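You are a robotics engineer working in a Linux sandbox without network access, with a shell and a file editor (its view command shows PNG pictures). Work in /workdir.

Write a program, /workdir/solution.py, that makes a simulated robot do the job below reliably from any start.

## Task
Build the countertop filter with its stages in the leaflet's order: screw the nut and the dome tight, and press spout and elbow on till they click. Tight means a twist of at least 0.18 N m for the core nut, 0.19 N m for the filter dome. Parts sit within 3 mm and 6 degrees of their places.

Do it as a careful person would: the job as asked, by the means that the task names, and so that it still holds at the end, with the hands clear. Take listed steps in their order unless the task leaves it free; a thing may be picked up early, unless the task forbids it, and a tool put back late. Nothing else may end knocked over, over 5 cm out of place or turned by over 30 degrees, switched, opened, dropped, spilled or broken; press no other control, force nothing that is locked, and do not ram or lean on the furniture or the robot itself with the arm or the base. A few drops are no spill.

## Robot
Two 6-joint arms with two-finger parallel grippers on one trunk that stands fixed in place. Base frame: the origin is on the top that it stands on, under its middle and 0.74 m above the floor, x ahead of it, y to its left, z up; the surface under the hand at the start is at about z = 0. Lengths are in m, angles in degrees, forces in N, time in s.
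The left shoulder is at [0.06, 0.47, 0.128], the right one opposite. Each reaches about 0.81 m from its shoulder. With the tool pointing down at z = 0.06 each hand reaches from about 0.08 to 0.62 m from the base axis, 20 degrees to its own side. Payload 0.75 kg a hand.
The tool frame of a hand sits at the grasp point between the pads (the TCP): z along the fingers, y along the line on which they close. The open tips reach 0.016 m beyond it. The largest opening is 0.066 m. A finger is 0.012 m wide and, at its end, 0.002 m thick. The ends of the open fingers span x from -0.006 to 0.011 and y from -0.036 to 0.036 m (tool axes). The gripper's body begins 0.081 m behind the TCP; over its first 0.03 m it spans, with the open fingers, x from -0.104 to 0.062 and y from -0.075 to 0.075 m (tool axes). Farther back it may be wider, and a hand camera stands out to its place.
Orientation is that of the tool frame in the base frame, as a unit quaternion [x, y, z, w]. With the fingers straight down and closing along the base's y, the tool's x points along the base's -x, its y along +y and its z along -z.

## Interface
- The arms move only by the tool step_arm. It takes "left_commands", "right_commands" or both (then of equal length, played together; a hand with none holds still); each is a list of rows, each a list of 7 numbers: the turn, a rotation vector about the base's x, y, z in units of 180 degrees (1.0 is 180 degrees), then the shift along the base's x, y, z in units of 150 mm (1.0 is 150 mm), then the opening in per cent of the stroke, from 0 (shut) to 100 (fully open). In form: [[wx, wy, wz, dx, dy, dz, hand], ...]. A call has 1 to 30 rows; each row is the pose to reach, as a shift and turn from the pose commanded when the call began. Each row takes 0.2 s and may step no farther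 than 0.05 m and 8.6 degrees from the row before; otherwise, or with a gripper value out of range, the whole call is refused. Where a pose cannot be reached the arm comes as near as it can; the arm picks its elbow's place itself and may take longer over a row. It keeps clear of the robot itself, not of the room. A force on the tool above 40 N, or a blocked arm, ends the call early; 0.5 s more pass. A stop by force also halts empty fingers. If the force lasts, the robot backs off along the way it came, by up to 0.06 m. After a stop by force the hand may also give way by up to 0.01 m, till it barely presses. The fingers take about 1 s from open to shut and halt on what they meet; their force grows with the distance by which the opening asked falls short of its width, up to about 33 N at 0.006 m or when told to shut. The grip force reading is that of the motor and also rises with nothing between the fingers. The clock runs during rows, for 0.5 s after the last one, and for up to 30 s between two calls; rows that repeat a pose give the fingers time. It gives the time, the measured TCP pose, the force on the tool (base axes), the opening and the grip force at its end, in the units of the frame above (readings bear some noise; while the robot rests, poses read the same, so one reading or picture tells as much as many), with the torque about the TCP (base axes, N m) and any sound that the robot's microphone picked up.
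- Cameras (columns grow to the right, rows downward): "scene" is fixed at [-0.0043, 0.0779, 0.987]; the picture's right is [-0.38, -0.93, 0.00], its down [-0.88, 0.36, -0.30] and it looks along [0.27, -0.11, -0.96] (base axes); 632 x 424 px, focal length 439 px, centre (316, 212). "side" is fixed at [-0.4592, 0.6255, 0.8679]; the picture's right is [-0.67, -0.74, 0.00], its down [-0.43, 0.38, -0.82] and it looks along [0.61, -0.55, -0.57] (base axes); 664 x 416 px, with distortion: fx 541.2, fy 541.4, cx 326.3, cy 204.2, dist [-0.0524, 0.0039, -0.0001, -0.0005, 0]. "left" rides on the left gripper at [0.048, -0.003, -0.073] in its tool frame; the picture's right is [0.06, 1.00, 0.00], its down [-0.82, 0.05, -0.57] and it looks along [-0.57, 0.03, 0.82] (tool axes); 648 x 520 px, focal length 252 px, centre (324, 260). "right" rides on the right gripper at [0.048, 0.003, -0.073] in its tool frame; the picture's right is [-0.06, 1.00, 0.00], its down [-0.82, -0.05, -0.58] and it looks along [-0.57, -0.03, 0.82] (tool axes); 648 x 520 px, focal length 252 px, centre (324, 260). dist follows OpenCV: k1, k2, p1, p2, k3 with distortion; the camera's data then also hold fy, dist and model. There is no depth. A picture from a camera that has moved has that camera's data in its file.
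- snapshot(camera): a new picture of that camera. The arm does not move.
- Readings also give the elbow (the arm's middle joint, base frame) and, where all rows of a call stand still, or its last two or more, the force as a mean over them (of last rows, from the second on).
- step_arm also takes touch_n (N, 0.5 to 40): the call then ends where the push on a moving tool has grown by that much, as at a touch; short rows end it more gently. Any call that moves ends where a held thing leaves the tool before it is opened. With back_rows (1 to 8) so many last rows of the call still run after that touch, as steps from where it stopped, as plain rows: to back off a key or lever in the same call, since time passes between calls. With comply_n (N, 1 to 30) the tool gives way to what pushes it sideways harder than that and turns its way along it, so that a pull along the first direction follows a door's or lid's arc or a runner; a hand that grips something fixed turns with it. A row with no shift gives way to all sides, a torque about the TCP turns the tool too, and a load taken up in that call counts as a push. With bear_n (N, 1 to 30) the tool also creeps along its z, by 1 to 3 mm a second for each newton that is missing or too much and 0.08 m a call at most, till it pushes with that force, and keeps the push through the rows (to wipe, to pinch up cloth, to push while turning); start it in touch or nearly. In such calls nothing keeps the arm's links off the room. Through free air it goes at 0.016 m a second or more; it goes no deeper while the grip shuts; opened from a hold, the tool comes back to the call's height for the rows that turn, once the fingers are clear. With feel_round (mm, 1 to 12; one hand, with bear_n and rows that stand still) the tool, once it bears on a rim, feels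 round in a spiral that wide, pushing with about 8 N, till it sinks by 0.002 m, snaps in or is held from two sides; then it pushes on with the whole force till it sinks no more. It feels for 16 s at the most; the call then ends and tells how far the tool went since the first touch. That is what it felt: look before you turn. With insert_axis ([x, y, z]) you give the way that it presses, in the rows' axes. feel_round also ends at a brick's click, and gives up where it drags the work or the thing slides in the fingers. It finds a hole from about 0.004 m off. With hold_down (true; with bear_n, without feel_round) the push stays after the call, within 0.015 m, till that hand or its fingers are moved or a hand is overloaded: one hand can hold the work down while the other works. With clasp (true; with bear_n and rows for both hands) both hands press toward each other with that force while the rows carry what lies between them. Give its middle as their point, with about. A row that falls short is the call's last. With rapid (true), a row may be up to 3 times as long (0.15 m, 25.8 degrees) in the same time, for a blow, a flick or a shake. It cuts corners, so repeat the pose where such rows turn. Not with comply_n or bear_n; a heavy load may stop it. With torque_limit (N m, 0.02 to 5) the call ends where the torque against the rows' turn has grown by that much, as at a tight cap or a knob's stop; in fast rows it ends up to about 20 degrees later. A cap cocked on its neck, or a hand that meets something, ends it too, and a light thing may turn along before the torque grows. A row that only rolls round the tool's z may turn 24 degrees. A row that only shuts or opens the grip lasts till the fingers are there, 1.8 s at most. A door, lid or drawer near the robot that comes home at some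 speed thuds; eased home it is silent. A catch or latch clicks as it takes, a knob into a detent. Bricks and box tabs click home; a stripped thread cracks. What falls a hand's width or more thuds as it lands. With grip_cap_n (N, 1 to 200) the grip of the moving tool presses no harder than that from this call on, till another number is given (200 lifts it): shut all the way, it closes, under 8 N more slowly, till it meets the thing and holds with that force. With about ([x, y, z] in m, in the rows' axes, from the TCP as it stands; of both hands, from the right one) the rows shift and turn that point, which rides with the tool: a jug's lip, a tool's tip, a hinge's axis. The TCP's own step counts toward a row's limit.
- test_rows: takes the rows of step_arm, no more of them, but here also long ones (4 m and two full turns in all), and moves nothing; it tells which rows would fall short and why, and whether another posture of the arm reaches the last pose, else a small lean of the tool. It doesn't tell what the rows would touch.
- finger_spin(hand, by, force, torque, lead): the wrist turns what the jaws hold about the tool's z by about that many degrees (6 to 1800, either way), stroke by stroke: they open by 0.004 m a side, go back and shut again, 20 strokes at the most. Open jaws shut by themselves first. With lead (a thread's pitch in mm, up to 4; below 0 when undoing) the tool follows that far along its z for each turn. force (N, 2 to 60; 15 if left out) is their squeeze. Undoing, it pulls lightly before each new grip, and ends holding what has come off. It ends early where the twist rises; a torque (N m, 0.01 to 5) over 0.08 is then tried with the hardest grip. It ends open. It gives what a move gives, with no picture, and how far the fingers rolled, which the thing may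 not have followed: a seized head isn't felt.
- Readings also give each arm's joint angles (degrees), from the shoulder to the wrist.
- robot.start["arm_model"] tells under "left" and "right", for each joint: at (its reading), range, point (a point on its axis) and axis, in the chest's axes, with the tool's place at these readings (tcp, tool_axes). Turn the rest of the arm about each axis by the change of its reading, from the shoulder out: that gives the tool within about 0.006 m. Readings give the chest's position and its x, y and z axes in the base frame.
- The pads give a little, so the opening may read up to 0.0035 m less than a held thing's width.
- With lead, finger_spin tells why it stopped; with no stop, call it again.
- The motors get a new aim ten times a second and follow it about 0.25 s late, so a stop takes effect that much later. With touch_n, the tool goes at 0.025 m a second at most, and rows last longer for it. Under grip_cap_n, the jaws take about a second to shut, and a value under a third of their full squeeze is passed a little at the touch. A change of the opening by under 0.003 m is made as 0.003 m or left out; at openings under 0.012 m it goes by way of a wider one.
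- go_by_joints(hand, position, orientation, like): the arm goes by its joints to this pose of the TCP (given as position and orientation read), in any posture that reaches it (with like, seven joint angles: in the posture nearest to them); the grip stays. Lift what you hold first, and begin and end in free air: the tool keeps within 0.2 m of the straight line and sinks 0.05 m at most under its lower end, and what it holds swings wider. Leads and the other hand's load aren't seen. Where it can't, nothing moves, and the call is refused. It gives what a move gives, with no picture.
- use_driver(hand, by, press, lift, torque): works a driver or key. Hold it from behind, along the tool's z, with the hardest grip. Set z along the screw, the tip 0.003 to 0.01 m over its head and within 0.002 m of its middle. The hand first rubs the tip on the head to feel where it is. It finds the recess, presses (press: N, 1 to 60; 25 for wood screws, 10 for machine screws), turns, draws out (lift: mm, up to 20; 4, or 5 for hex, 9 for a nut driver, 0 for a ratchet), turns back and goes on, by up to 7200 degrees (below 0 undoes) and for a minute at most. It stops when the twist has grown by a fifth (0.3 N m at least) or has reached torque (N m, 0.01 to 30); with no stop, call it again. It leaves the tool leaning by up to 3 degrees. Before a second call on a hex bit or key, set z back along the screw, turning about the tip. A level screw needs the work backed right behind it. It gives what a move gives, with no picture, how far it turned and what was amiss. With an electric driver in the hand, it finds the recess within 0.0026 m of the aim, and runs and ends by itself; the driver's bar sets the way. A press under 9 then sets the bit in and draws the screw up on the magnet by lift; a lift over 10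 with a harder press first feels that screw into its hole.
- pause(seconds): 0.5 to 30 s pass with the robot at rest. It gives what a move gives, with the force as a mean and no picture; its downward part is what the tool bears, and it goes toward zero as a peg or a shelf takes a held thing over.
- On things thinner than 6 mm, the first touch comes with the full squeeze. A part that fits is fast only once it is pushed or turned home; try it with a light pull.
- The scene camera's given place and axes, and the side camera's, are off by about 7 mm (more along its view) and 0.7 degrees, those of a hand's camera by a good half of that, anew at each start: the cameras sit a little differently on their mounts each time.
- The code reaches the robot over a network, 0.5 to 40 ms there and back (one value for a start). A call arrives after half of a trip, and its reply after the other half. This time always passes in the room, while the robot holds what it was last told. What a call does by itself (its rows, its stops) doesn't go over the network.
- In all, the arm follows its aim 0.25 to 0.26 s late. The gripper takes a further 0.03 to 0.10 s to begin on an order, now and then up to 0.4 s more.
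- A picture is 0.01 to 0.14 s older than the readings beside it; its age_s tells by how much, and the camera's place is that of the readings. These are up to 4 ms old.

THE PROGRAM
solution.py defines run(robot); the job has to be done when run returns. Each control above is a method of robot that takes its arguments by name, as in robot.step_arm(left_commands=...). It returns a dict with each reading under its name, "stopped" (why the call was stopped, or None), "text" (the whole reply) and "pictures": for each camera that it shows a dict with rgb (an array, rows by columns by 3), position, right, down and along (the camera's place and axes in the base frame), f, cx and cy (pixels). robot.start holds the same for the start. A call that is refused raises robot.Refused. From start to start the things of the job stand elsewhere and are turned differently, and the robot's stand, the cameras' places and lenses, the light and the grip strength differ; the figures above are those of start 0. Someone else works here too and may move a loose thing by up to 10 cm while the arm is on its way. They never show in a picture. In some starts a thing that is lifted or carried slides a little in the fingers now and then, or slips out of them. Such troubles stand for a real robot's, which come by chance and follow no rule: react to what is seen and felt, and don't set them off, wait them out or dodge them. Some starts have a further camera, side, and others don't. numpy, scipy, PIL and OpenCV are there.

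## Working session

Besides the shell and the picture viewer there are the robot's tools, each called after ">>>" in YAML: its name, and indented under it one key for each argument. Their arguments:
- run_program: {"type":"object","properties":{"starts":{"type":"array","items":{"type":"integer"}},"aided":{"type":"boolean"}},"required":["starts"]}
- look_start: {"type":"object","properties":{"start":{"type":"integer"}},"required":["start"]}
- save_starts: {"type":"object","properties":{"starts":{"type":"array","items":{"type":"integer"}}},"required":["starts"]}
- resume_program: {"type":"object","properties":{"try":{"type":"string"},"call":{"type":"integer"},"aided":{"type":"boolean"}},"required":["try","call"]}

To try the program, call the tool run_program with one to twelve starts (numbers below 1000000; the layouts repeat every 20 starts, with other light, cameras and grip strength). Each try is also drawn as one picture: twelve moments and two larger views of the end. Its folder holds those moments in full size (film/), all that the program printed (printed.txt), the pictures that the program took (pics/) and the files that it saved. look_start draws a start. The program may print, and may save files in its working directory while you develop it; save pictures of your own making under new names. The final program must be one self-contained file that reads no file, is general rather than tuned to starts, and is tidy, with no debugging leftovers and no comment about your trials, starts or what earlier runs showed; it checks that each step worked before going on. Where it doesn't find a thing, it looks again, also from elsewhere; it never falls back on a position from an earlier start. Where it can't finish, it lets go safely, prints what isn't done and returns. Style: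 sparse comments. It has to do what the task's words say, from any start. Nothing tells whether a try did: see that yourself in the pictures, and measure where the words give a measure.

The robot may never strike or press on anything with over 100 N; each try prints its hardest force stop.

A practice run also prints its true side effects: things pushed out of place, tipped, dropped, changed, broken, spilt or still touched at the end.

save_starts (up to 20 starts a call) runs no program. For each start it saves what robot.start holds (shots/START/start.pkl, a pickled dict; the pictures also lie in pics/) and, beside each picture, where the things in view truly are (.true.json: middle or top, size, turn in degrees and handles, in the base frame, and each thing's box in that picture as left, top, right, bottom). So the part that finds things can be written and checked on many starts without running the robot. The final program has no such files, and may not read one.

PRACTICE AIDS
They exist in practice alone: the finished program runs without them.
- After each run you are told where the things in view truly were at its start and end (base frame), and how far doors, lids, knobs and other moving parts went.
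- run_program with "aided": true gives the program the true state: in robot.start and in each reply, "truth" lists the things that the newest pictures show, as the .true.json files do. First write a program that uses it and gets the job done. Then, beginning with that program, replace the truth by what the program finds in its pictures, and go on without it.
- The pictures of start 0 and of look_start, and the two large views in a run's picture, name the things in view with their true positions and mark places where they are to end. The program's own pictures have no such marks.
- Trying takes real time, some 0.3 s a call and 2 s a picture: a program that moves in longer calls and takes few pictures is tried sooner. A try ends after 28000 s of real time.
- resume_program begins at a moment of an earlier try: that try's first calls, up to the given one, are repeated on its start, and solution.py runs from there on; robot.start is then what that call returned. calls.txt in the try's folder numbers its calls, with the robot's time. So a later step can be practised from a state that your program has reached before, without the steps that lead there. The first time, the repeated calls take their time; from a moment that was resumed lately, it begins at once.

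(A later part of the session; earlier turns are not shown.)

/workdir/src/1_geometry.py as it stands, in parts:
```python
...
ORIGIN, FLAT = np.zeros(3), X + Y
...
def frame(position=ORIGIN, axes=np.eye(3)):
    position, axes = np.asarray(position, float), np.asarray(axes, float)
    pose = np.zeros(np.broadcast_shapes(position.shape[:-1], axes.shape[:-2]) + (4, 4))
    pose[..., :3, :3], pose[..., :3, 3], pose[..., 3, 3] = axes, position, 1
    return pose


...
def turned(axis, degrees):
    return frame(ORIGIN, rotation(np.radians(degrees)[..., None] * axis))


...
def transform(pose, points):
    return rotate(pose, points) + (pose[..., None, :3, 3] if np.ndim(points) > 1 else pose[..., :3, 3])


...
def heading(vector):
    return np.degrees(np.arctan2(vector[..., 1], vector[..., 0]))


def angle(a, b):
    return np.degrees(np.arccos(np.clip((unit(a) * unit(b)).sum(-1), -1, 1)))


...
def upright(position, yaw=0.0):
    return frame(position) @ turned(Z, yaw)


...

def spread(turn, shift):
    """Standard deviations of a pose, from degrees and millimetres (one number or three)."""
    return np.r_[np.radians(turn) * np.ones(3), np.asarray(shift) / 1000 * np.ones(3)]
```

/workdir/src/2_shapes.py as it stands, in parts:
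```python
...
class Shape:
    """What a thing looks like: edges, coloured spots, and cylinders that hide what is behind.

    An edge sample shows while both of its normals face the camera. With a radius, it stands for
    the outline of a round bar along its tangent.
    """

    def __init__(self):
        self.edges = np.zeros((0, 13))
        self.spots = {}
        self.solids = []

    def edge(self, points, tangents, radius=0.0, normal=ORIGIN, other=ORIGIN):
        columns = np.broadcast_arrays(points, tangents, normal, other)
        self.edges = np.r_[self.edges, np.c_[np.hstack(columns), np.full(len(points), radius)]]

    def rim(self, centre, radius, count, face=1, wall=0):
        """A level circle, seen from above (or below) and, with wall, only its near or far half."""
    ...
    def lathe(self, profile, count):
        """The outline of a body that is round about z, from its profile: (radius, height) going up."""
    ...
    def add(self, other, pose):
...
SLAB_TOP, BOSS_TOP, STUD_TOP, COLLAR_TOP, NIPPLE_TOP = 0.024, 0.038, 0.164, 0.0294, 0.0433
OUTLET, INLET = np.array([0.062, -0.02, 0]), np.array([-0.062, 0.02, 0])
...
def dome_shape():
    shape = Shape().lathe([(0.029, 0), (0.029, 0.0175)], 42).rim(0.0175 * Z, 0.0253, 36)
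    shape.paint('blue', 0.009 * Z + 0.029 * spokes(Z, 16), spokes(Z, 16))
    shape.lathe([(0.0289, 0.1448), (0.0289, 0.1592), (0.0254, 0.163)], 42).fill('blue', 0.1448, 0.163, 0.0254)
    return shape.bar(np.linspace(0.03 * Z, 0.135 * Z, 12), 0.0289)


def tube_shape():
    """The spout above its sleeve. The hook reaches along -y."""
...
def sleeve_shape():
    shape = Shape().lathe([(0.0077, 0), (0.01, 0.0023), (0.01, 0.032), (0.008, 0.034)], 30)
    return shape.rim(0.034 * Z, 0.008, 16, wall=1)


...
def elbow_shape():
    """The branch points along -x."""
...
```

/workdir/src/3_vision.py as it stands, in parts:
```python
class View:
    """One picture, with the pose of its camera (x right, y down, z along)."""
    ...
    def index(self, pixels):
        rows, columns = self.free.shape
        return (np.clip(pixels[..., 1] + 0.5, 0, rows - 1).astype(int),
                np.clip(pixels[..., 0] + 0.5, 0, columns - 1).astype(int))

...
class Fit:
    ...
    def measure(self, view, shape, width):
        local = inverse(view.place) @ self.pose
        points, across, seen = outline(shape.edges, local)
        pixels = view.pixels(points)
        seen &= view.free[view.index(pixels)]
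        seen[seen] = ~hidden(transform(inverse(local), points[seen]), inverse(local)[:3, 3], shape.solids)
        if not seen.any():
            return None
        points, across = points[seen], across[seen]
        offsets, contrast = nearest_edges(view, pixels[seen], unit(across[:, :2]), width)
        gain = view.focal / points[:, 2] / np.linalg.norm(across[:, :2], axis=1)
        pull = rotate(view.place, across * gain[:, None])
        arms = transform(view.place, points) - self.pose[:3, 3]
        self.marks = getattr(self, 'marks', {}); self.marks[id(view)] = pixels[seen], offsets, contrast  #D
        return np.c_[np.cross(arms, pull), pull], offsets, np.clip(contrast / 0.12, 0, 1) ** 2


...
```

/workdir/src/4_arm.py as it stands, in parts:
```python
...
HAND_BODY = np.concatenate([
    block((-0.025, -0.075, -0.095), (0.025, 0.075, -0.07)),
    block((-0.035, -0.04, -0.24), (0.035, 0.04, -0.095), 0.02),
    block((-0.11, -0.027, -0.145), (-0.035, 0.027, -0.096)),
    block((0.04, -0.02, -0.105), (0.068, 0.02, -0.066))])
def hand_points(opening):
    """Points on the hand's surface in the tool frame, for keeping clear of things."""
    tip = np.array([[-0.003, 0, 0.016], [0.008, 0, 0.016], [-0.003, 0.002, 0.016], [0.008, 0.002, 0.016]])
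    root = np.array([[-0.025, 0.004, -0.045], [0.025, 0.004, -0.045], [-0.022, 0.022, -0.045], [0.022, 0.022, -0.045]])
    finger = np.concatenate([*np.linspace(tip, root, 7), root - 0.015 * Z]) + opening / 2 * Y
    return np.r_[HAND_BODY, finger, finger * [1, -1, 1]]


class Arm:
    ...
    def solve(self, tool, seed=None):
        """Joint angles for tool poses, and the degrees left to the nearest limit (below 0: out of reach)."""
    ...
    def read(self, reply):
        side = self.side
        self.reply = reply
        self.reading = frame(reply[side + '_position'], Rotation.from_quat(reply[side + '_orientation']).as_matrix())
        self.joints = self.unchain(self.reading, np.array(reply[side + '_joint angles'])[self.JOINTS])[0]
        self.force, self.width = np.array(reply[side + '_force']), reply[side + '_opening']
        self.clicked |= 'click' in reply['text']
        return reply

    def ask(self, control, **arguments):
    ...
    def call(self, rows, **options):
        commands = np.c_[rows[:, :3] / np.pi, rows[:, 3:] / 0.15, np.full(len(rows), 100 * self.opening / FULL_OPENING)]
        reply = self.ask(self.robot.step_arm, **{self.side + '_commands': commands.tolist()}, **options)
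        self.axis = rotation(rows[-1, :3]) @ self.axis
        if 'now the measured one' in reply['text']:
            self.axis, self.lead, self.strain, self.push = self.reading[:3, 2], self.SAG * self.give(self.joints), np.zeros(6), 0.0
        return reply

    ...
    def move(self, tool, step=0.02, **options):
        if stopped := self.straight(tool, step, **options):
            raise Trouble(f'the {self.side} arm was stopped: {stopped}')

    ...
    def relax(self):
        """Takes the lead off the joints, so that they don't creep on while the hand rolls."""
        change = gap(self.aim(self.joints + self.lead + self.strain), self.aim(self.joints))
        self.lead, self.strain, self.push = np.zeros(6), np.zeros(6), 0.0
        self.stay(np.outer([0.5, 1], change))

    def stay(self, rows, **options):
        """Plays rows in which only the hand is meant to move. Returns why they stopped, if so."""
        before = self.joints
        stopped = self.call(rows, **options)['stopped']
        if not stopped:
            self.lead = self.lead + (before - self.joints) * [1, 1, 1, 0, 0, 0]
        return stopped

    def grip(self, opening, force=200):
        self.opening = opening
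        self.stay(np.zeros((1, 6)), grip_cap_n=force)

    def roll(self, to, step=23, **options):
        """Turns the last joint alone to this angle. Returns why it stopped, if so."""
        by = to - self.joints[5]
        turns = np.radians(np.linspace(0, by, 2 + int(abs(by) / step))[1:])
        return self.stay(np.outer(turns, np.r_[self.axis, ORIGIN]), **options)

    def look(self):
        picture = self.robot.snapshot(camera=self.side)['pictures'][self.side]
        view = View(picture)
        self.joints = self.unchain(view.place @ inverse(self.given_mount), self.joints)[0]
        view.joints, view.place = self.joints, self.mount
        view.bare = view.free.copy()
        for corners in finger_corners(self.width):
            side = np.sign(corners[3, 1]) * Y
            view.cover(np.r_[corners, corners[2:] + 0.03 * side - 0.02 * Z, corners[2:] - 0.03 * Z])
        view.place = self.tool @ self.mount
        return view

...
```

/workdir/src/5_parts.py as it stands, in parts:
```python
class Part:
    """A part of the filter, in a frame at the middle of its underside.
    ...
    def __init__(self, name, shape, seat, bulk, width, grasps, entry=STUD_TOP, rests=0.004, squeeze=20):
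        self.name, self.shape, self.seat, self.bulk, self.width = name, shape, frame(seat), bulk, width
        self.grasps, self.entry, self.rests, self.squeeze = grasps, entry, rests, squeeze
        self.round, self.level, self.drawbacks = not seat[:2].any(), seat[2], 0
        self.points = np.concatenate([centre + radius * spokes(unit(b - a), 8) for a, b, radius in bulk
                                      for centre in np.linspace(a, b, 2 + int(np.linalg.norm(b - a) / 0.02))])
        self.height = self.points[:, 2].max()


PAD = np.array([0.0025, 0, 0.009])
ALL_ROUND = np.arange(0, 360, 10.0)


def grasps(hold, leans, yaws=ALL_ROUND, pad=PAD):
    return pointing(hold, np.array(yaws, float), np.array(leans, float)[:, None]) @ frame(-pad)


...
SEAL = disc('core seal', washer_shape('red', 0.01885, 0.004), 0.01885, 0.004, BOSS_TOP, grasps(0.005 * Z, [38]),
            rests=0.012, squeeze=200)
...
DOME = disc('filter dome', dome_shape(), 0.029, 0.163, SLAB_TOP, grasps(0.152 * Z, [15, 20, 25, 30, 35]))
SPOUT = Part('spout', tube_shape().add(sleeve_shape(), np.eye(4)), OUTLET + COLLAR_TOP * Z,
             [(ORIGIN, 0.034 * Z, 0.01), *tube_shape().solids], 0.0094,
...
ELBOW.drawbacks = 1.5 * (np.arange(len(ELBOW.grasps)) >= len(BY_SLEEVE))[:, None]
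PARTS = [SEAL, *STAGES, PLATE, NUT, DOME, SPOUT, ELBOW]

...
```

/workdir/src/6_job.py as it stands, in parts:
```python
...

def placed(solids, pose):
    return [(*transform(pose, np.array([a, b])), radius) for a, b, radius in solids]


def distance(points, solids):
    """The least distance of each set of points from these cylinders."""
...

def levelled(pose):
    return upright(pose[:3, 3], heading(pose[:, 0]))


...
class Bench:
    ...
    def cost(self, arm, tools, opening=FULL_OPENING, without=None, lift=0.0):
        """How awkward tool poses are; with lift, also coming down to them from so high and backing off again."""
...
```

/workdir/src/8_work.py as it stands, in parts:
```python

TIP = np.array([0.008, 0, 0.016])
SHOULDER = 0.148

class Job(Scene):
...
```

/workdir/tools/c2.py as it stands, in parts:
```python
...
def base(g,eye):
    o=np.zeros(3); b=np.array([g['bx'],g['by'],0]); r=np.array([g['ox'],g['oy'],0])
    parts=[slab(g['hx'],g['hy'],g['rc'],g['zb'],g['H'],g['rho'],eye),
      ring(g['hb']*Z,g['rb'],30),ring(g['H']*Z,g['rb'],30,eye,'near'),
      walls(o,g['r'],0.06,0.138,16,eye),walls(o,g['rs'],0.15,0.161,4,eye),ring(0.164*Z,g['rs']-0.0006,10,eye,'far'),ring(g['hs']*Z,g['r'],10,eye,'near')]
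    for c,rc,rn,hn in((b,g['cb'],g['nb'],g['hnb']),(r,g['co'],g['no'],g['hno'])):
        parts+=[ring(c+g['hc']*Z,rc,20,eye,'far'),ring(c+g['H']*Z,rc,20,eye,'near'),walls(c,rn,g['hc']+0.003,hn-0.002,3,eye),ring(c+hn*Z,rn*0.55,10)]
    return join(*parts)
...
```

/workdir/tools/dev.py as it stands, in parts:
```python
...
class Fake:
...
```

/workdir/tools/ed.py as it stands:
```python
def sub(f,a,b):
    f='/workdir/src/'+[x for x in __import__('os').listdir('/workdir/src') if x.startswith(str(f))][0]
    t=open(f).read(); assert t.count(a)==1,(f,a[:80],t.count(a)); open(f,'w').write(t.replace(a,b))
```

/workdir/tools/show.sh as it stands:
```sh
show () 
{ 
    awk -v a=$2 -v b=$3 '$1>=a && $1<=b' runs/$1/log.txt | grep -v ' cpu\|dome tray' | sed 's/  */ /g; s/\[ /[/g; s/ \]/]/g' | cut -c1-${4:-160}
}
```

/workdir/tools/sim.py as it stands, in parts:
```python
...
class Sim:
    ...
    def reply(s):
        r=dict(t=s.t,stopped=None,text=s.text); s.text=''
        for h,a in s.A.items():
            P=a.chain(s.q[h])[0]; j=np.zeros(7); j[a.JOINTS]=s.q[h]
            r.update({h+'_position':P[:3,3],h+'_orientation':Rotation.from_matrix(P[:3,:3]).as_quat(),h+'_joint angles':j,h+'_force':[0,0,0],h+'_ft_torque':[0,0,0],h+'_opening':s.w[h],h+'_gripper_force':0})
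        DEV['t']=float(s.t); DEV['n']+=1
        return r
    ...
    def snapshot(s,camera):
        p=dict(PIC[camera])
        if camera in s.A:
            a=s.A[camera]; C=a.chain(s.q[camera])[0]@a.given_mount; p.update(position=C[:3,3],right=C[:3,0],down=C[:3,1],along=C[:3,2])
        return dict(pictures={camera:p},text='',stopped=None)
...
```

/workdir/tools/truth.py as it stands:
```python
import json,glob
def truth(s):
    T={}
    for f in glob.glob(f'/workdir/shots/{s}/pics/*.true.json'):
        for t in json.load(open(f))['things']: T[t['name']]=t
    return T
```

View /workdir/start0/pics/000_scene.png

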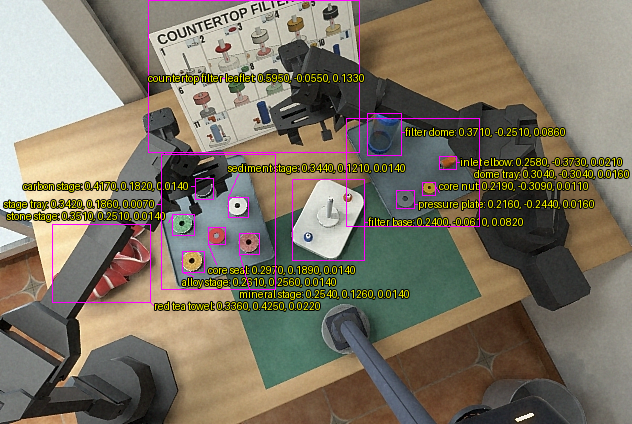

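```bash
cd /workdir; ls runs/029_start3/fits | tr '\n' ' '; cat tools/dev.py; . tools/show.sh; show 029_start3 60 112 170 | head -70
```

```text
004_mount.jpg 006_base.jpg 008_base.jpg 010_base.jpg 012_base.jpg 014_base.jpg 016_base.jpg 018_base.jpg 020_spot_spout.jpg 022_spot_filter_dome.jpg 022_spot_pressure_plate.jpg 024_filter_dome.jpg 033_base.jpg 033_held.jpg 036_base.jpg 036_held.jpg 047_base.jpg 047_held.jpg 053_base.jpg 053_held.jpg 057_base.jpg 057_seated.jpg 060_base.jpg 060_seated.jpg 066_base.jpg 066_seated.jpg 074_base.jpg 074_seated.jpg 085_base.jpg 085_seated.jpg 093_base.jpg 093_seated.jpg 104_base.jpg 104_seated.jpg 114_base.jpg 114_seated.jpg 125_base.jpg 125_seated.jpg 137_base.jpg 137_seated.jpg 148_base.jpg 148_seated.jpg 163_base.jpg 163_seated.jpg 175_base.jpg 175_seated.jpg import glob,pickle,json,time,sys,os
for _f in sorted(glob.glob('/workdir/src/[1-9]_*.py')): exec(compile(open(_f).read(),_f,'exec'))
exec(open("/workdir/src/0_dev.txt").read()); DEV["out"]="/workdir/v"
exec(open('/workdir/tools/truth.py').read())
def draw(v,shape=None,pose=None,fit=None,sc=2,crop=None,pad=25,size=None):
    im=np.clip(v.image[...,::-1],0,255).astype(np.uint8); im=im.copy(); im[~v.free]//=2
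    if fit is not None and id(v) in getattr(fit,'marks',{}): px,off,g=fit.marks[id(v)]; good=(np.abs(off)<1)&(g>0.034)
    elif shape is not None:
        P,a,seen=outline(shape.edges,inverse(v.place)@pose); px=v.pixels(P)[seen]; good=np.ones(len(px),bool)
    else: px=np.zeros((0,2)); good=[]
    H,W=v.free.shape
    if crop=='auto':
        crop=(0,0,W,H) if not len(px) else (int(np.clip(px[:,0].min()-pad,0,W-10)),int(np.clip(px[:,1].min()-pad,0,H-10)),int(np.clip(px[:,0].max()+pad,10,W)),int(np.clip(px[:,1].max()+pad,10,H)))
    if crop is None: crop=(0,0,W,H)
    im=im[crop[1]:crop[3],crop[0]:crop[2]]
    if size: sc=size/max(im.shape[:2])
    im=cv2.resize(im,None,fx=sc,fy=sc,interpolation=cv2.INTER_CUBIC)
    for p,gd in zip(px,good): cv2.circle(im,tuple(map(int,((p-crop[:2]+0.5)*sc-0.5).round())),1,(0,255,0) if gd else (0,0,255),-1)
    return im
def grid(ims,cols,out='/workdir/v/a.png',labels=None):
    h=max(i.shape[0] for i in ims); w=max(i.shape[1] for i in ims)
    M=np.zeros(((len(ims)+cols-1)//cols*h,cols*w,3),np.uint8)
    for k,i in enumerate(ims):
        M[k//cols*h:k//cols*h+i.shape[0],k%cols*w:k%cols*w+i.shape[1]]=i
        if labels: cv2.putText(M,str(labels[k]),(k%cols*w+2,k//cols*h+12),0,0.42,(0,255,255),1)
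    cv2.imwrite(out,M)
def loadlog(d): return pickle.load(open(d+'/log.pkl','rb'))
def calls(d):
    out=[]
    with open(d+'/calls.pkl','rb') as f:
        while True:
            try: out.append(pickle.load(f))
            except EOFError: return out
def decode(r):
    r=dict(r)
    if 'pictures' in r: r['pictures']={c:dict(p,rgb=cv2.imdecode(p['rgb'],1)) for c,p in r['pictures'].items()}
    return r
class Fake:
    class Refused(Exception): pass
    def __init__(s,start): s.start=start
class Replay:
    class Refused(Exception): pass
    class End(BaseException): pass
    def __init__(s,d):
        s.L=calls(d); s.start=decode(s.L[0][2]); s.i=0
    def __getattr__(s,name):
        def call(**k):
            s.i+=1; DEV['n']=s.i
            if s.i>=len(s.L): raise Replay.End()
            if s.L[s.i][0]!=name: print('mismatch',s.i,name,s.L[s.i][0]); raise Replay.End()
            return decode(s.L[s.i][2])
        return call
def replay(d,f=None):
    os.system('rm -rf /workdir/v/log.txt /workdir/v/fits'); import traceback
    try: (f or run)(Replay(d))
    except (Exception,Replay.End):
        tb=sys.exc_info()[2]; traceback.print_exc(limit=-1); fr=[]
        while tb: fr.append(tb.tb_frame); tb=tb.tb_next
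        return {x.f_code.co_name:x.f_locals for x in fr}
def scatter(series,title='',size=(400,300)):
    im=np.full((size[1],size[0],3),255,np.uint8); X_=np.concatenate([s[0] for s in series]); Y_=np.concatenate([s[1] for s in series])
    x0,x1,y0,y1=X_.min(),X_.max(),Y_.min(),Y_.max(); f=lambda x,y:(int(10+(x-x0)/(x1-x0+1e-9)*(size[0]-20)),int(size[1]-10-(y-y0)/(y1-y0+1e-9)*(size[1]-40)))
    cv2.line(im,f(0,y0),f(0,y1),(200,200,200)); cv2.line(im,f(x0,0),f(x1,0),(200,200,200))
    for s,c in zip(series,[(200,0,0),(0,0,220),(0,150,0),(0,150,200),(150,0,150)]):
        for x,y in zip(*s): cv2.circle(im,f(x,y),2,c,-1)
    cv2.putText(im,'%s x[%.2f,%.2f] y[%.2f,%.2f]'%(title,x0,x1,y0,y1),(2,14),0,0.42,(0,0,0),1); return im
def viewat(d,ck,i,side,off=0):
    L=calls(d); job,_=restore(None,ck); a=job.arms[side]
    j=i-off-1
    while side+'_opening' not in L[j][2]: j-=1
    a.read(L[j][2])
    class R:
        def snapshot(s,camera): return decode(L[i-off][2])
    a.robot=R(); return job,a,a.look()
 60 84.8 base q 0.98 n 88 c 0.32 [217. 59.95 -0.12] tilt [0.1 -0.07] yaw -36.0 moved [-0.2 -0.06 0.16]
 60 84.8 seated q 0.53 n 126 c 0.56 [216.85 59.96 30.29] tilt [0.33 0.32] yaw 1.8 off [-0.15 0.01 6.41] [-0.2 0.42 37.79]
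 63 88.1 settle 3 [-0.04 -0.33 -2.17] [-0.08 0.08 -0.03]
 64 89.1 upright [216.79 60.58 192.36] tilt [0.08 0.08] j5 0.2 [0.8 0.9 0.7] [-0.08, 0.03, -0.01] w 66.0 push 0.0
 65 91.2 back [215.95 60.22 187.65] tilt [-0.34 -0.06] j5 -164.2 [-2.5 -7.8 -5.1] [0.09, -0.1, -0.11] w 66.0 push 0.0
 66 91.2 base q 0.98 n 102 c 0.50 [216.9 60.37 -0.31] tilt [0.01 -0.05] yaw -36.0 moved [-0.11 0.42 -0.19]
 66 91.2 seated q 0.56 n 116 c 0.84 [216.82 60.08 30.5] tilt [0.23 -0.13] yaw 1.8 off [-0.08 -0.29 6.81] [0.2 0.18 37.8]
 67 92.6 settle 1 [-0.95 0.06 0.34] [-0.1 -0.28 -0.39]
 68 93.6 centred [218.47 60.12 182.35] tilt [-0.37 -0.22] j5 -165.0 [6.9 20.3 4.8] [-0.17, -0.05, -0.01] w 66.0 push 0.0
 69 94.9 grip [217.66 60.02 182.55] tilt [-0.37 -0.22] j5 -164.9 [6. 19.6 6.] [-0.22, 0.1, 0.0] w 56.8 push 0.0
 70 100.5 fwd [217.23 58.49 181.21] tilt [-0.8 -0.89] j5 164.5 [0.1 -1.5 -1.9] [0.11, 0.11, 0.14] w 56.8 push 0.0
 71 100.5 TRUE filter base [0.214, 0.045, 0.082] yaw -43.00 tilt 0 [0.0, 0.164]
 71 100.5 TRUE filter dome [0.214, 0.045, 0.109] yaw -40.00 tilt 0 [0.028, 0.191]
 73 105.1 back [218.76 58.82 181.43] tilt [-0.32 -0.57] j5 -164.1 [-0.8 0.5 -3.9] [0.07, -0.09, -0.13] w 66.0 push 0.0
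 74 105.1 base q 0.98 n 99 c 0.51 [216.26 58.4 -0.13] tilt [0.06 -0.02] yaw -42.8 moved [-0.63 -1.97 0.18]
 74 105.1 seated q 0.51 n 133 c 0.83 [216.1 57.64 27.55] tilt [0.24 -0.03] yaw -5.0 off [-0.16 -0.76 3.68] [0.11 0.23 37.79]
 78 109.4 settle 4 [0.34 -0.01 -0.73] [0. -0.23 -0.53]
 79 110.3 centred [216.06 57.75 186.4] tilt [-0.24 0.25] j5 -164.5 [3.1 8.4 2.4] [-0.09, 0.02, -0.02] w 66.0 push 0.0
 80 111.5 grip [216.37 57.15 186.38] tilt [-0.23 -0.] j5 -164.6 [2.8 10.2 4.4] [-0.31, -0.11, -0.16] w 57.4 push 0.0
 81 117.1 fwd [216.23 56.72 183.65] tilt [-0.63 -0.4] j5 164.3 [4.6 13.5 6.2] [-0.17, 0.33, 0.1] w 57.4 push 0.0
 82 117.1 TRUE filter base [0.213, 0.044, 0.082] yaw -42.00 tilt 0 [0.0, 0.164]
 82 117.1 TRUE filter dome [0.213, 0.044, 0.107] yaw -9.00 tilt 0 [0.025, 0.188]
 84 121.7 back [217.66 58.55 185.8] tilt [-0.04 0.36] j5 -164.1 [1.6 4.7 1.8] [0.0, -0.08, -0.1] w 66.0 push 0.0
 85 121.7 base q 0.98 n 100 c 0.51 [215.58 58.15 -0.16] tilt [0.02 -0.02] yaw -41.1 moved [-0.68 -0.25 -0.03]
 85 121.7 seated q 0.53 n 121 c 0.86 [215.81 57.6 25.19] tilt [0.13 -0.02] yaw -3.3 off [0.22 -0.55 1.36] [0.06 0.12 37.79]
 86 123.1 settle 1 [0.65 -0.45 -0.29] [-0.1 -0.29 -0.63]
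 87 124.0 centred [214.65 57.76 182.89] tilt [-0.23 -0.] j5 -164.6 [1.2 5.6 0.9] [-0.11, -0.04, -0.01] w 66.0 push 0.0
 88 125.4 grip [215.66 57.05 182.87] tilt [-0.38 -0.21] j5 -164.6 [-6. -17.8 -6.2] [0.17, -0.11, -0.03] w 57.2 push 0.0
 89 127.4 >> step_arm ['stopped in row 4 (right hand): the torque grew by the amount asked; the commanded pose is now the measured one']
 89 127.4 fwd [214.74 57.34 182.47] tilt [-0.4 -0.31] j5 -93.6 [-0.9 1.3 1.1] [0.13, -0.05, -0.35] w 57.2 push 0.0
 90 127.4 TRUE filter base [0.213, 0.043, 0.082] yaw -43.00 tilt 0 [0.0, 0.164]
 90 127.4 TRUE filter dome [0.213, 0.043, 0.106] yaw -80.00 tilt 0 [0.025, 0.188]
 91 128.4 ===== filter dome down
 93 129.9 base q 1.00 n 66 c 0.39 [215.45 56.67 -0.14] tilt [0.11 -0.04] yaw -42.6 moved [2.45 13.67 -0.14]
 93 129.9 seated q 0.48 n 114 c 0.60 [216.97 58.31 24.81] tilt [-0.31 -0.32] yaw -42.6 off [1.52 1.65 0.94] [0.32 -0.31 0.]
 96 133.4 settle 3 [0.58 0.42 -1.72] [0.61 -0.26 0.56]
 98 135.9 grip [216.19 58. 186.74] tilt [-0.24 -0.45] j5 -0.6 [-2.8 -10.6 0.7] [0.09, -0.13, -0.02] w 56.4 push 0.0
 99 137.2 >> step_arm ['stopped in row 4 (right hand): the torque grew by the amount asked; the commanded pose is now the measured one']
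 99 137.2 fwd 0 0.20 [216.23 57.99 186.74] tilt [-0.29 -0.43] j5 3.9 [-0.6 -0.4 0.1] [-0.01, 0.12, -0.42] w 56.4 push 0.0
100 137.2 TRUE filter base [0.213, 0.043, 0.082] yaw -43.00 tilt 0 [0.0, 0.164]
100 137.2 TRUE filter dome [0.213, 0.043, 0.106] yaw -84.00 tilt 0 [0.025, 0.188]
104 139.9 base q 1.00 n 65 c 0.37 [215.3 56.72 -0.36] tilt [0.11 -0.03] yaw -42.5 moved [2.3 13.72 -0.36]
104 139.9 seated q 0.46 n 112 c 0.58 [216.88 58.65 23.89] tilt [-0.44 -0.45] yaw -42.5 off [1.58 1.93 0.26] [0.45 -0.44 0.]
106 142.2 settle 2 [0.07 0.13 -0.33] [-0.43 -0.03 -0.1]
108 144.6 grip [216.11 57.92 183.32] tilt [-0.28 0.38] j5 -0.0 [1.4 7.4 3.7] [-0.14, 0.28, -0.01] w 56.8 push 0.0
109 146.2 >> step_arm ['stopped in row 4 (right hand): the torque grew by the amount asked; the commanded pose is now the measured one']
109 146.2 fwd 0 0.30 [216.14 57.92 183.32] tilt [-0.14 0.37] j5 4.3 [1. 3. 2.1] [0.19, 0.03, -0.17] w 56.8 push 0.0
110 146.2 TRUE filter base [0.213, 0.043, 0.082] yaw -43.00 tilt 0 [0.0, 0.164]
110 146.2 TRUE filter dome [0.213, 0.043, 0.106] yaw -88.00 tilt 0 [0.024, 0.187]
```

```bash
cd /workdir; python3 -c "
import cv2,numpy as np
a=[cv2.imread('runs/029_start3/fits/%s.jpg'%n)[0:900,250:1050] for n in ('085_seated','093_seated')]
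cv2.imwrite('v/a.png',np.hstack(a))"
```

```text
(no output)
```

View /workdir/v/a.png

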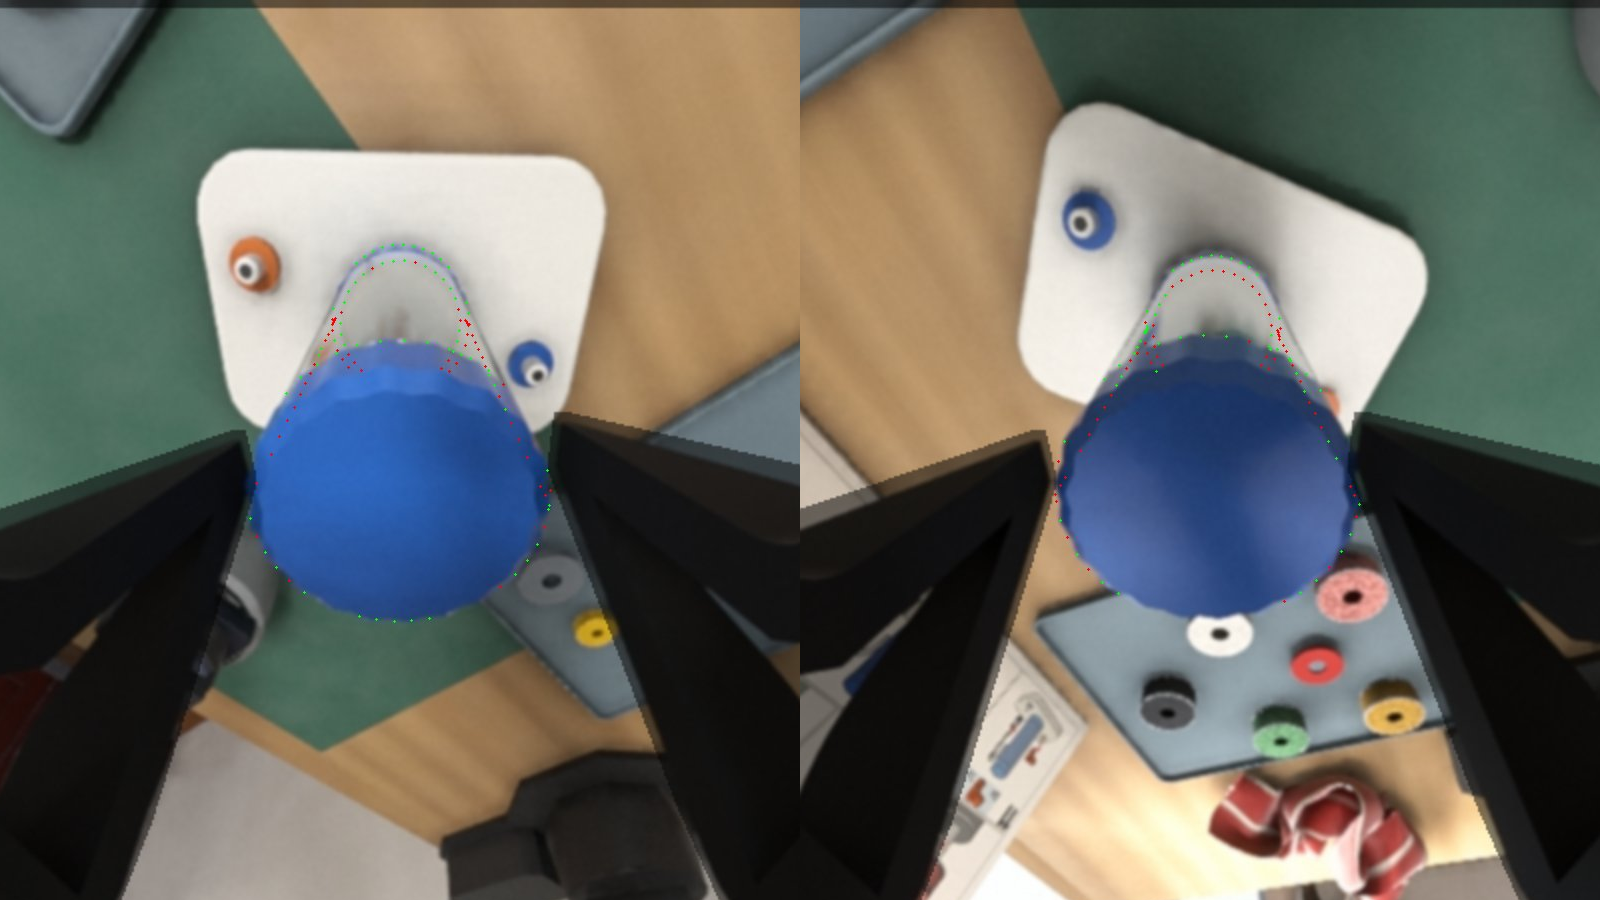

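```bash
cd /workdir; cp -r src v/src_029; cat > /tmp/e.py <<'EOF'
exec(open('/workdir/tools/ed.py').read())
# shapes: roughness
sub(2,"""    the outline of a round bar along its tangent.
    \"\"\"

    def __init__(self):
        self.edges = np.zeros((0, 13))
""","""    the outline of a round bar along its tangent. The true edges may be off by the roughness.
    \"\"\"

    def __init__(self, roughness=0.0):
        self.roughness = roughness
        self.edges = np.zeros((0, 13))
""")
sub(2,"shape = Shape().lathe([(0.029, 0), (0.029, 0.0175)], 42)","shape = Shape(0.0004).lathe([(0.029, 0), (0.029, 0.0175)], 42)")
sub(3,"""        return np.c_[np.cross(arms, pull), pull], offsets, np.clip(contrast / 0.12, 0, 1) ** 2""",
"""        fine = 1 / np.hypot(1, 1.5 * shape.roughness * gain)
        return np.c_[np.cross(arms, pull), pull] * fine[:, None], offsets * fine, np.clip(contrast / 0.12, 0, 1) ** 2""")
# geometry: distance and placed move up
t=open('/workdir/src/6_job.py').read()
a=t.index('def placed('); b=t.index('def levelled(')
blk=t[a:b]; open('/workdir/src/6_job.py','w').write(t[:a]+t[b:])
sub(1,"def spread(turn, shift):",blk+"def spread(turn, shift):")
# arm
sub(4,"""        self.clicked |= 'click' in reply['text']
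        return reply
""","""        return self.listen(reply)

    def listen(self, reply):
        heard = [line for line in reply['text'].splitlines() if line.startswith('heard')]
        self.clicked |= any('snap' in line or 'click' in line for line in heard)
        return reply
""")
sub(4,"picture = self.robot.snapshot(camera=self.side)['pictures'][self.side]\n        view = View(picture)","view = View(self.listen(self.robot.snapshot(camera=self.side))['pictures'][self.side])")
sub(4,"""        self.stay(np.outer([0.5, 1], change))

    def stay(self, rows, **options):
        \"\"\"Plays rows in which only the hand is meant to move. Returns why they stopped, if so.\"\"\"
        before = self.joints
        stopped = self.call(rows, **options)['stopped']
        if not stopped:
            self.lead = self.lead + (before - self.joints) * [1, 1, 1, 0, 0, 0]
        return stopped
""","""        self.call(np.outer([0.5, 1], change))
""")
sub(4,"self.stay(np.zeros((1, 6)), grip_cap_n=force)","self.call(np.zeros((1, 6)), grip_cap_n=force)")
sub(4,"return self.stay(np.outer(turns, np.r_[self.axis, ORIGIN]), **options)","return self.call(np.outer(turns, np.r_[self.axis, ORIGIN]), **options)['stopped']")
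sub(4,"""    return np.r_[HAND_BODY, finger, finger * [1, -1, 1]]""","""    finger = np.r_[finger, (finger[::2] + finger[1::2])[6:] / 2]
    return np.r_[HAND_BODY, finger, finger * [1, -1, 1]]""")
EOF
python3 /tmp/e.py; grep -h 'heard' runs/*/log.txt | sed 's/.*>>//' | sort | uniq -c | sort -rn | head; grep -h '>>' runs/*/log.txt | sed 's/.*>>//; s/[0-9.]\+/N/g' | cut -c1-220| sort | uniq -c | sort -rn | head -20
```

```text
      5  step_arm ['heard: thud']
      1  step_arm ['heard: thud', 'stopped in row 3 (left hand): the held thing left the tool; the commanded pose is now the measured one']
      1  step_arm ['heard: snap']
     91  step_arm ['stops so far: N, the hardest at N N']
      8  step_arm ['stopped in row N (right hand): the torque grew by the amount asked; the commanded pose is now the measured one']
      5  step_arm ['heard: thud']
      5  step_arm ["left hand out of reach, approached as far as the arm can: row N (row N: the arm would meet the robot's body; short by N m and N degrees)"]
      4  step_arm ['stopped in row N (left hand): the held thing left the tool; the commanded pose is now the measured one']
      4  finger_spin ['fingers rolled: N', 'strokes: N', 'stopped: the arm has no room for the strokes']
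      2  step_arm ['stops so far: N, the hardest at N N', 'stopped in row N (left hand): the force on the tool passed its limit at N N (the readings are from after the stop); the commanded pose is now the measured one']
      2  step_arm ["stopped in row N (right hand): the force on the tool changed by as much as was asked; the commanded pose now lies on the row's line, as far along as the tool got"]
      1  step_arm ['the right upper arm leant on something, up to N N', 'hardest press of base, trunk or arm so far: N N', 'stopped in row N (right hand): the arm was blocked (upper arm on something outside); the commanded pose 
      1  step_arm ['the left tool went since the first touch: [N, -N, -N]']
      1  step_arm ['stopped in row N (left hand): the force on the tool passed its limit at N N (the readings are from after the stop); the commanded pose is now the measured one']
      1  step_arm ['heard: thud', 'stopped in row N (left hand): the held thing left the tool; the commanded pose is now the measured one']
      1  step_arm ['heard: snap']
      1  step_arm ["right hand out of reach, approached as far as the arm can: row N (row N: the arm would meet the robot's body; short by N m and N degrees)"]
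      1  finger_spin ['stopped: the force on the tool changed by as much as was asked; the commanded pose is now the measured one', 'fingers rolled: N', 'strokes: N']
```

```bash
cd /workdir; cat > /tmp/e.py <<'EOF'
exec(open('/workdir/tools/ed.py').read())
t=open('/workdir/src/5_parts.py').read()
a=t.index("SPOUT = Part('spout'"); b=t.index("PARTS = [SEAL")
new='''
# The spout's tube slips in the fingers unless their tips bear on the sleeve. Held higher up,
# its hook has to point away from the camera, or it hides the sleeve.
HOOK = tube_shape().solids[1:]
BY_FOOT = np.array([tool for tool in grasps(0.0365 * Z, [35, 40, 45, 50, 60], pad=TIP).reshape(-1, 4, 4)
                    if distance(transform(tool, np.r_[hand_points(0.01), hand_points(0.03)]), HOOK) > 0.01])
BY_NECK = grasps(0.108 * Z, range(-20, 41, 10), [-90])[:, 0]
SPOUT = Part('spout', tube_shape().add(sleeve_shape(), np.eye(4)), OUTLET + COLLAR_TOP * Z,
             [(ORIGIN, 0.034 * Z, 0.01), *tube_shape().solids], 0.0094, BY_FOOT, NIPPLE_TOP, squeeze=200)
SPOUT.allow(BY_NECK)

# Held by its branch, the elbow can be reached in more ways, but it tips when pushed hard.
BRANCH = 0.0232 * Z
BY_SLEEVE = grasps(BRANCH - 0.002 * X, [-50, -40, -35, -30, 40, 45, 50, 60], [0, 180]).reshape(-1, 4, 4)
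BY_BRANCH = np.array([frame(BRANCH - 0.02 * X) @ turned(X, roll) @ grasps(ORIGIN, range(-40, 41, 10), [0, 180])
                      for roll in range(-45, 46, 15)]).reshape(-1, 4, 4)
ELBOW = Part('inlet elbow', elbow_shape(), INLET + COLLAR_TOP * Z,
             [(ORIGIN, 0.034 * Z, 0.01), (BRANCH, BRANCH - 0.028 * X, 0.01)], 0.0196, BY_SLEEVE, NIPPLE_TOP, squeeze=200)
ELBOW.allow(BY_BRANCH)
'''
open('/workdir/src/5_parts.py','w').write(t[:a]+new+t[b:])
sub(5,"""        self.round, self.level, self.drawbacks = not seat[:2].any(), seat[2], 0
""","""        self.round, self.level, self.weak = not seat[:2].any(), seat[2], np.zeros(grasps.shape[:-2], bool)
""")
sub(5,"""        self.height = self.points[:, 2].max()


PAD = np.array([0.0025, 0, 0.009])
""","""        self.height = self.points[:, 2].max()

    def allow(self, grasps):
        \"\"\"Adds grasps that will do for carrying the part, though not for pressing it home.\"\"\"
        self.grasps, self.weak = np.r_[self.grasps, grasps], np.r_[self.weak, np.ones(len(grasps), bool)]


# In the tool frame: the middle of the pads, and the fingers' lowest corner when the hand leans.
PAD, TIP = np.array([0.0025, 0, 0.009]), np.array([0.008, 0, 0.016])
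""")
sub(8,"TIP = np.array([0.008, 0, 0.016])\n","")
EOF
python3 /tmp/e.py; cat > tools/g1.py <<'EOF'
exec(open('/workdir/tools/dev.py').read())
print('foot', len(BY_FOOT), {int(round(angle(t[:3,2],-Z))):None for t in BY_FOOT})
for L in (35,40,45,50,60): print(L,[int(round(heading(t[:3,2])))%360 for t in BY_FOOT if abs(angle(t[:3,2],-Z)-L)<1])
for s in range(20):
    T=truth(s); job=Job(Fake(pickle.load(open('/workdir/shots/%d/start.pkl'%s,'rb'))))
    job.base=upright(T['filter base']['centre'][:2]+[0],T['filter base']['yaw']); job.built=PARTS[:9]; job.far=0.48
    for p in (SPOUT,ELBOW):
        t=T.get(p.name); job.places[p]=upright(t['centre'][:2]+[p.rests],t['yaw'])@frame(0.0256*Y if p is SPOUT else 0.009*X)
    out=[]
    for p in (SPOUT,ELBOW):
        arm=job.arms['right']
        there=job.cost(arm,job.base@p.seat@p.grasps,p.width+0.01,p,p.entry+0.015-p.level); here=job.cost(arm,job.places[p]@p.grasps,p.width+0.02,p,0.05)
        c=here+there; w=p.weak
        f=lambda m:(lambda k:'%.1f+%.1f(l%d y%d)'%(here[k],there[k],angle(p.grasps[k][:3,2],-Z),(heading(p.grasps[k][:,1])-90)%360))(np.where(m,c,np.inf).argmin()) if np.isfinite(c[m].min()) else 'none'
        presses=BY_FOOT if p is SPOUT else grasps(0.034*Z,[10,15,20,25,35],pad=TIP).reshape(-1,4,4)
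        pr=['%.1f'%job.cost(a,job.base@p.seat@presses,0.025 if p is SPOUT else 0,p,0.03).min() for a in job.arms.values()]
        out+=['|',f(~w),f(w),'press',*pr]
        if p is SPOUT: out+=['j5 %d'%arm.solve(job.places[p]@BY_NECK[2])[0][5]]
        job.built=job.built+[p]; job.places.pop(p)
    print(s,'yaw',int(T['filter base']['yaw']),*out)
EOF
python3 tools/g1.py
```

```text
foot 111 {35: None, 40: None, 45: None, 50: None, 60: None}
35 [0, 180, 190, 200, 210, 220, 230, 240, 250, 260, 270, 280, 290, 300, 310, 320, 330, 340, 350]
40 [0, 10, 170, 180, 190, 200, 210, 220, 230, 240, 250, 260, 270, 280, 290, 300, 310, 320, 330, 340, 350]
45 [0, 10, 20, 160, 170, 180, 190, 200, 210, 220, 230, 240, 250, 260, 270, 280, 290, 300, 310, 320, 330, 340, 350]
50 [0, 10, 20, 160, 170, 180, 190, 200, 210, 220, 230, 240, 250, 260, 270, 280, 290, 300, 310, 320, 330, 340, 350]
60 [0, 10, 20, 30, 150, 160, 170, 180, 190, 200, 210, 220, 230, 240, 250, 260, 270, 280, 290, 300, 310, 320, 330, 340, 350]
0 yaw 132 | 1.6+1.4(l35 y200) 1.9+3.1(l10 y270) press 1.0 1.6 j5 -163 | 0.6+1.6(l35 y180) 0.5+0.9(l30 y180) press 62.2 0.6
1 yaw -154 | 2.3+2.6(l35 y229) none press 2.8 1.2 j5 -175 | 114.5+94.5(l30 y0) 1.2+4.0(l45 y0) press 3.9 1.0
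2 yaw -22 | 1.4+1.2(l35 y180) none press 2.2 1.2 j5 -151 | 2.5+47.4(l30 y180) 0.3+3.0(l17 y180) press 0.4 2.7
3 yaw -37 | 1.3+1.2(l35 y180) 1.5+3.3(l20 y270) press 2.2 1.2 j5 -142 | 6.3+94.4(l30 y0) 0.4+3.2(l24 y180) press 0.3 1.7
4 yaw 96 | 2.0+3.1(l40 y239) 2.2+3.9(l20 y270) press 0.9 2.9 j5 -157 | 0.5+1.8(l35 y180) 0.5+1.1(l30 y180) press 21.0 0.1
5 yaw 84 | 2.1+2.7(l35 y229) 2.1+2.7(l20 y270) press 1.0 2.6 j5 -167 | 0.6+3.0(l35 y180) 0.8+1.2(l31 y0) press 4.9 0.2
6 yaw -97 | 1.3+1.6(l35 y210) 1.7+2.1(l20 y270) press 80.8 1.4 j5 -164 | 1.8+94.4(l30 y0) 0.9+5.3(l31 y180) press 0.5 4.2
7 yaw -111 | 1.4+1.7(l35 y220) 2.0+2.7(l10 y270) press 80.9 1.8 j5 -164 | 27.6+94.6(l40 y180) 0.7+2.2(l30 y180) press 0.6 1.6
8 yaw 5 | 1.9+1.8(l35 y180) 1.6+2.2(l20 y270) press 1.9 1.3 j5 -160 | 0.5+34.4(l35 y180) 0.9+1.8(l24 y180) press 0.9 1.1
9 yaw 130 | 1.3+1.6(l35 y220) 2.3+2.9(l0 y270) press 1.1 1.6 j5 -164 | 0.6+1.5(l35 y180) 0.6+0.9(l30 y180) press 69.3 0.6
10 yaw 30 | 1.7+48.0(l60 y30) 1.5+2.1(l20 y270) press 2.0 39.3 j5 -163 | 0.6+2.1(l35 y180) 0.5+1.1(l30 y180) press 0.6 0.4
11 yaw 148 | 1.2+1.5(l35 y210) 2.2+2.8(l0 y270) press 1.0 1.2 j5 -164 | 1.4+1.7(l40 y0) 0.4+1.1(l24 y180) press 58.9 0.8
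12 yaw -46 | 1.4+1.2(l35 y180) 1.3+2.9(l20 y270) press 4.2 1.2 j5 -155 | 1.4+93.9(l35 y0) 0.5+1.9(l24 y180) press 0.1 1.1
13 yaw 40 | 1.7+46.7(l60 y30) 1.6+2.7(l20 y270) press 1.6 35.7 j5 -164 | 0.6+2.9(l35 y180) 0.8+1.1(l31 y0) press 0.8 0.2
14 yaw 59 | 3.1+14.9(l35 y250) 1.7+2.0(l20 y270) press 1.1 5.5 j5 -164 | 0.6+3.5(l35 y180) 0.4+1.6(l24 y180) press 1.4 0.2
15 yaw 159 | 1.7+1.2(l35 y180) 1.7+2.5(l10 y270) press 1.1 1.2 j5 -161 | 1.6+1.7(l40 y0) 0.4+1.0(l24 y180) press 58.3 0.9
16 yaw 97 | 1.4+3.9(l35 y239) 2.7+3.8(l20 y270) press 0.8 2.6 j5 -164 | 0.6+1.8(l35 y180) 0.4+1.2(l24 y180) press 44.2 0.1
17 yaw 165 | 1.3+1.5(l35 y220) 2.1+2.8(l0 y270) press 1.1 1.2 j5 -162 | 2.1+94.4(l30 y0) 0.8+1.7(l24 y0) press 33.1 0.9
18 yaw -54 | 1.5+1.6(l35 y220) 1.5+2.7(l20 y270) press 19.1 1.3 j5 -160 | 3.0+94.4(l30 y0) 0.7+1.6(l24 y180) press 0.0 1.1
19 yaw -154 | 1.5+2.0(l35 y220) 1.6+1.9(l20 y270) press 1.7 1.2 j5 -162 | 3.8+94.5(l30 y0) 0.7+2.8(l30 y180) press 1.0 1.0
```

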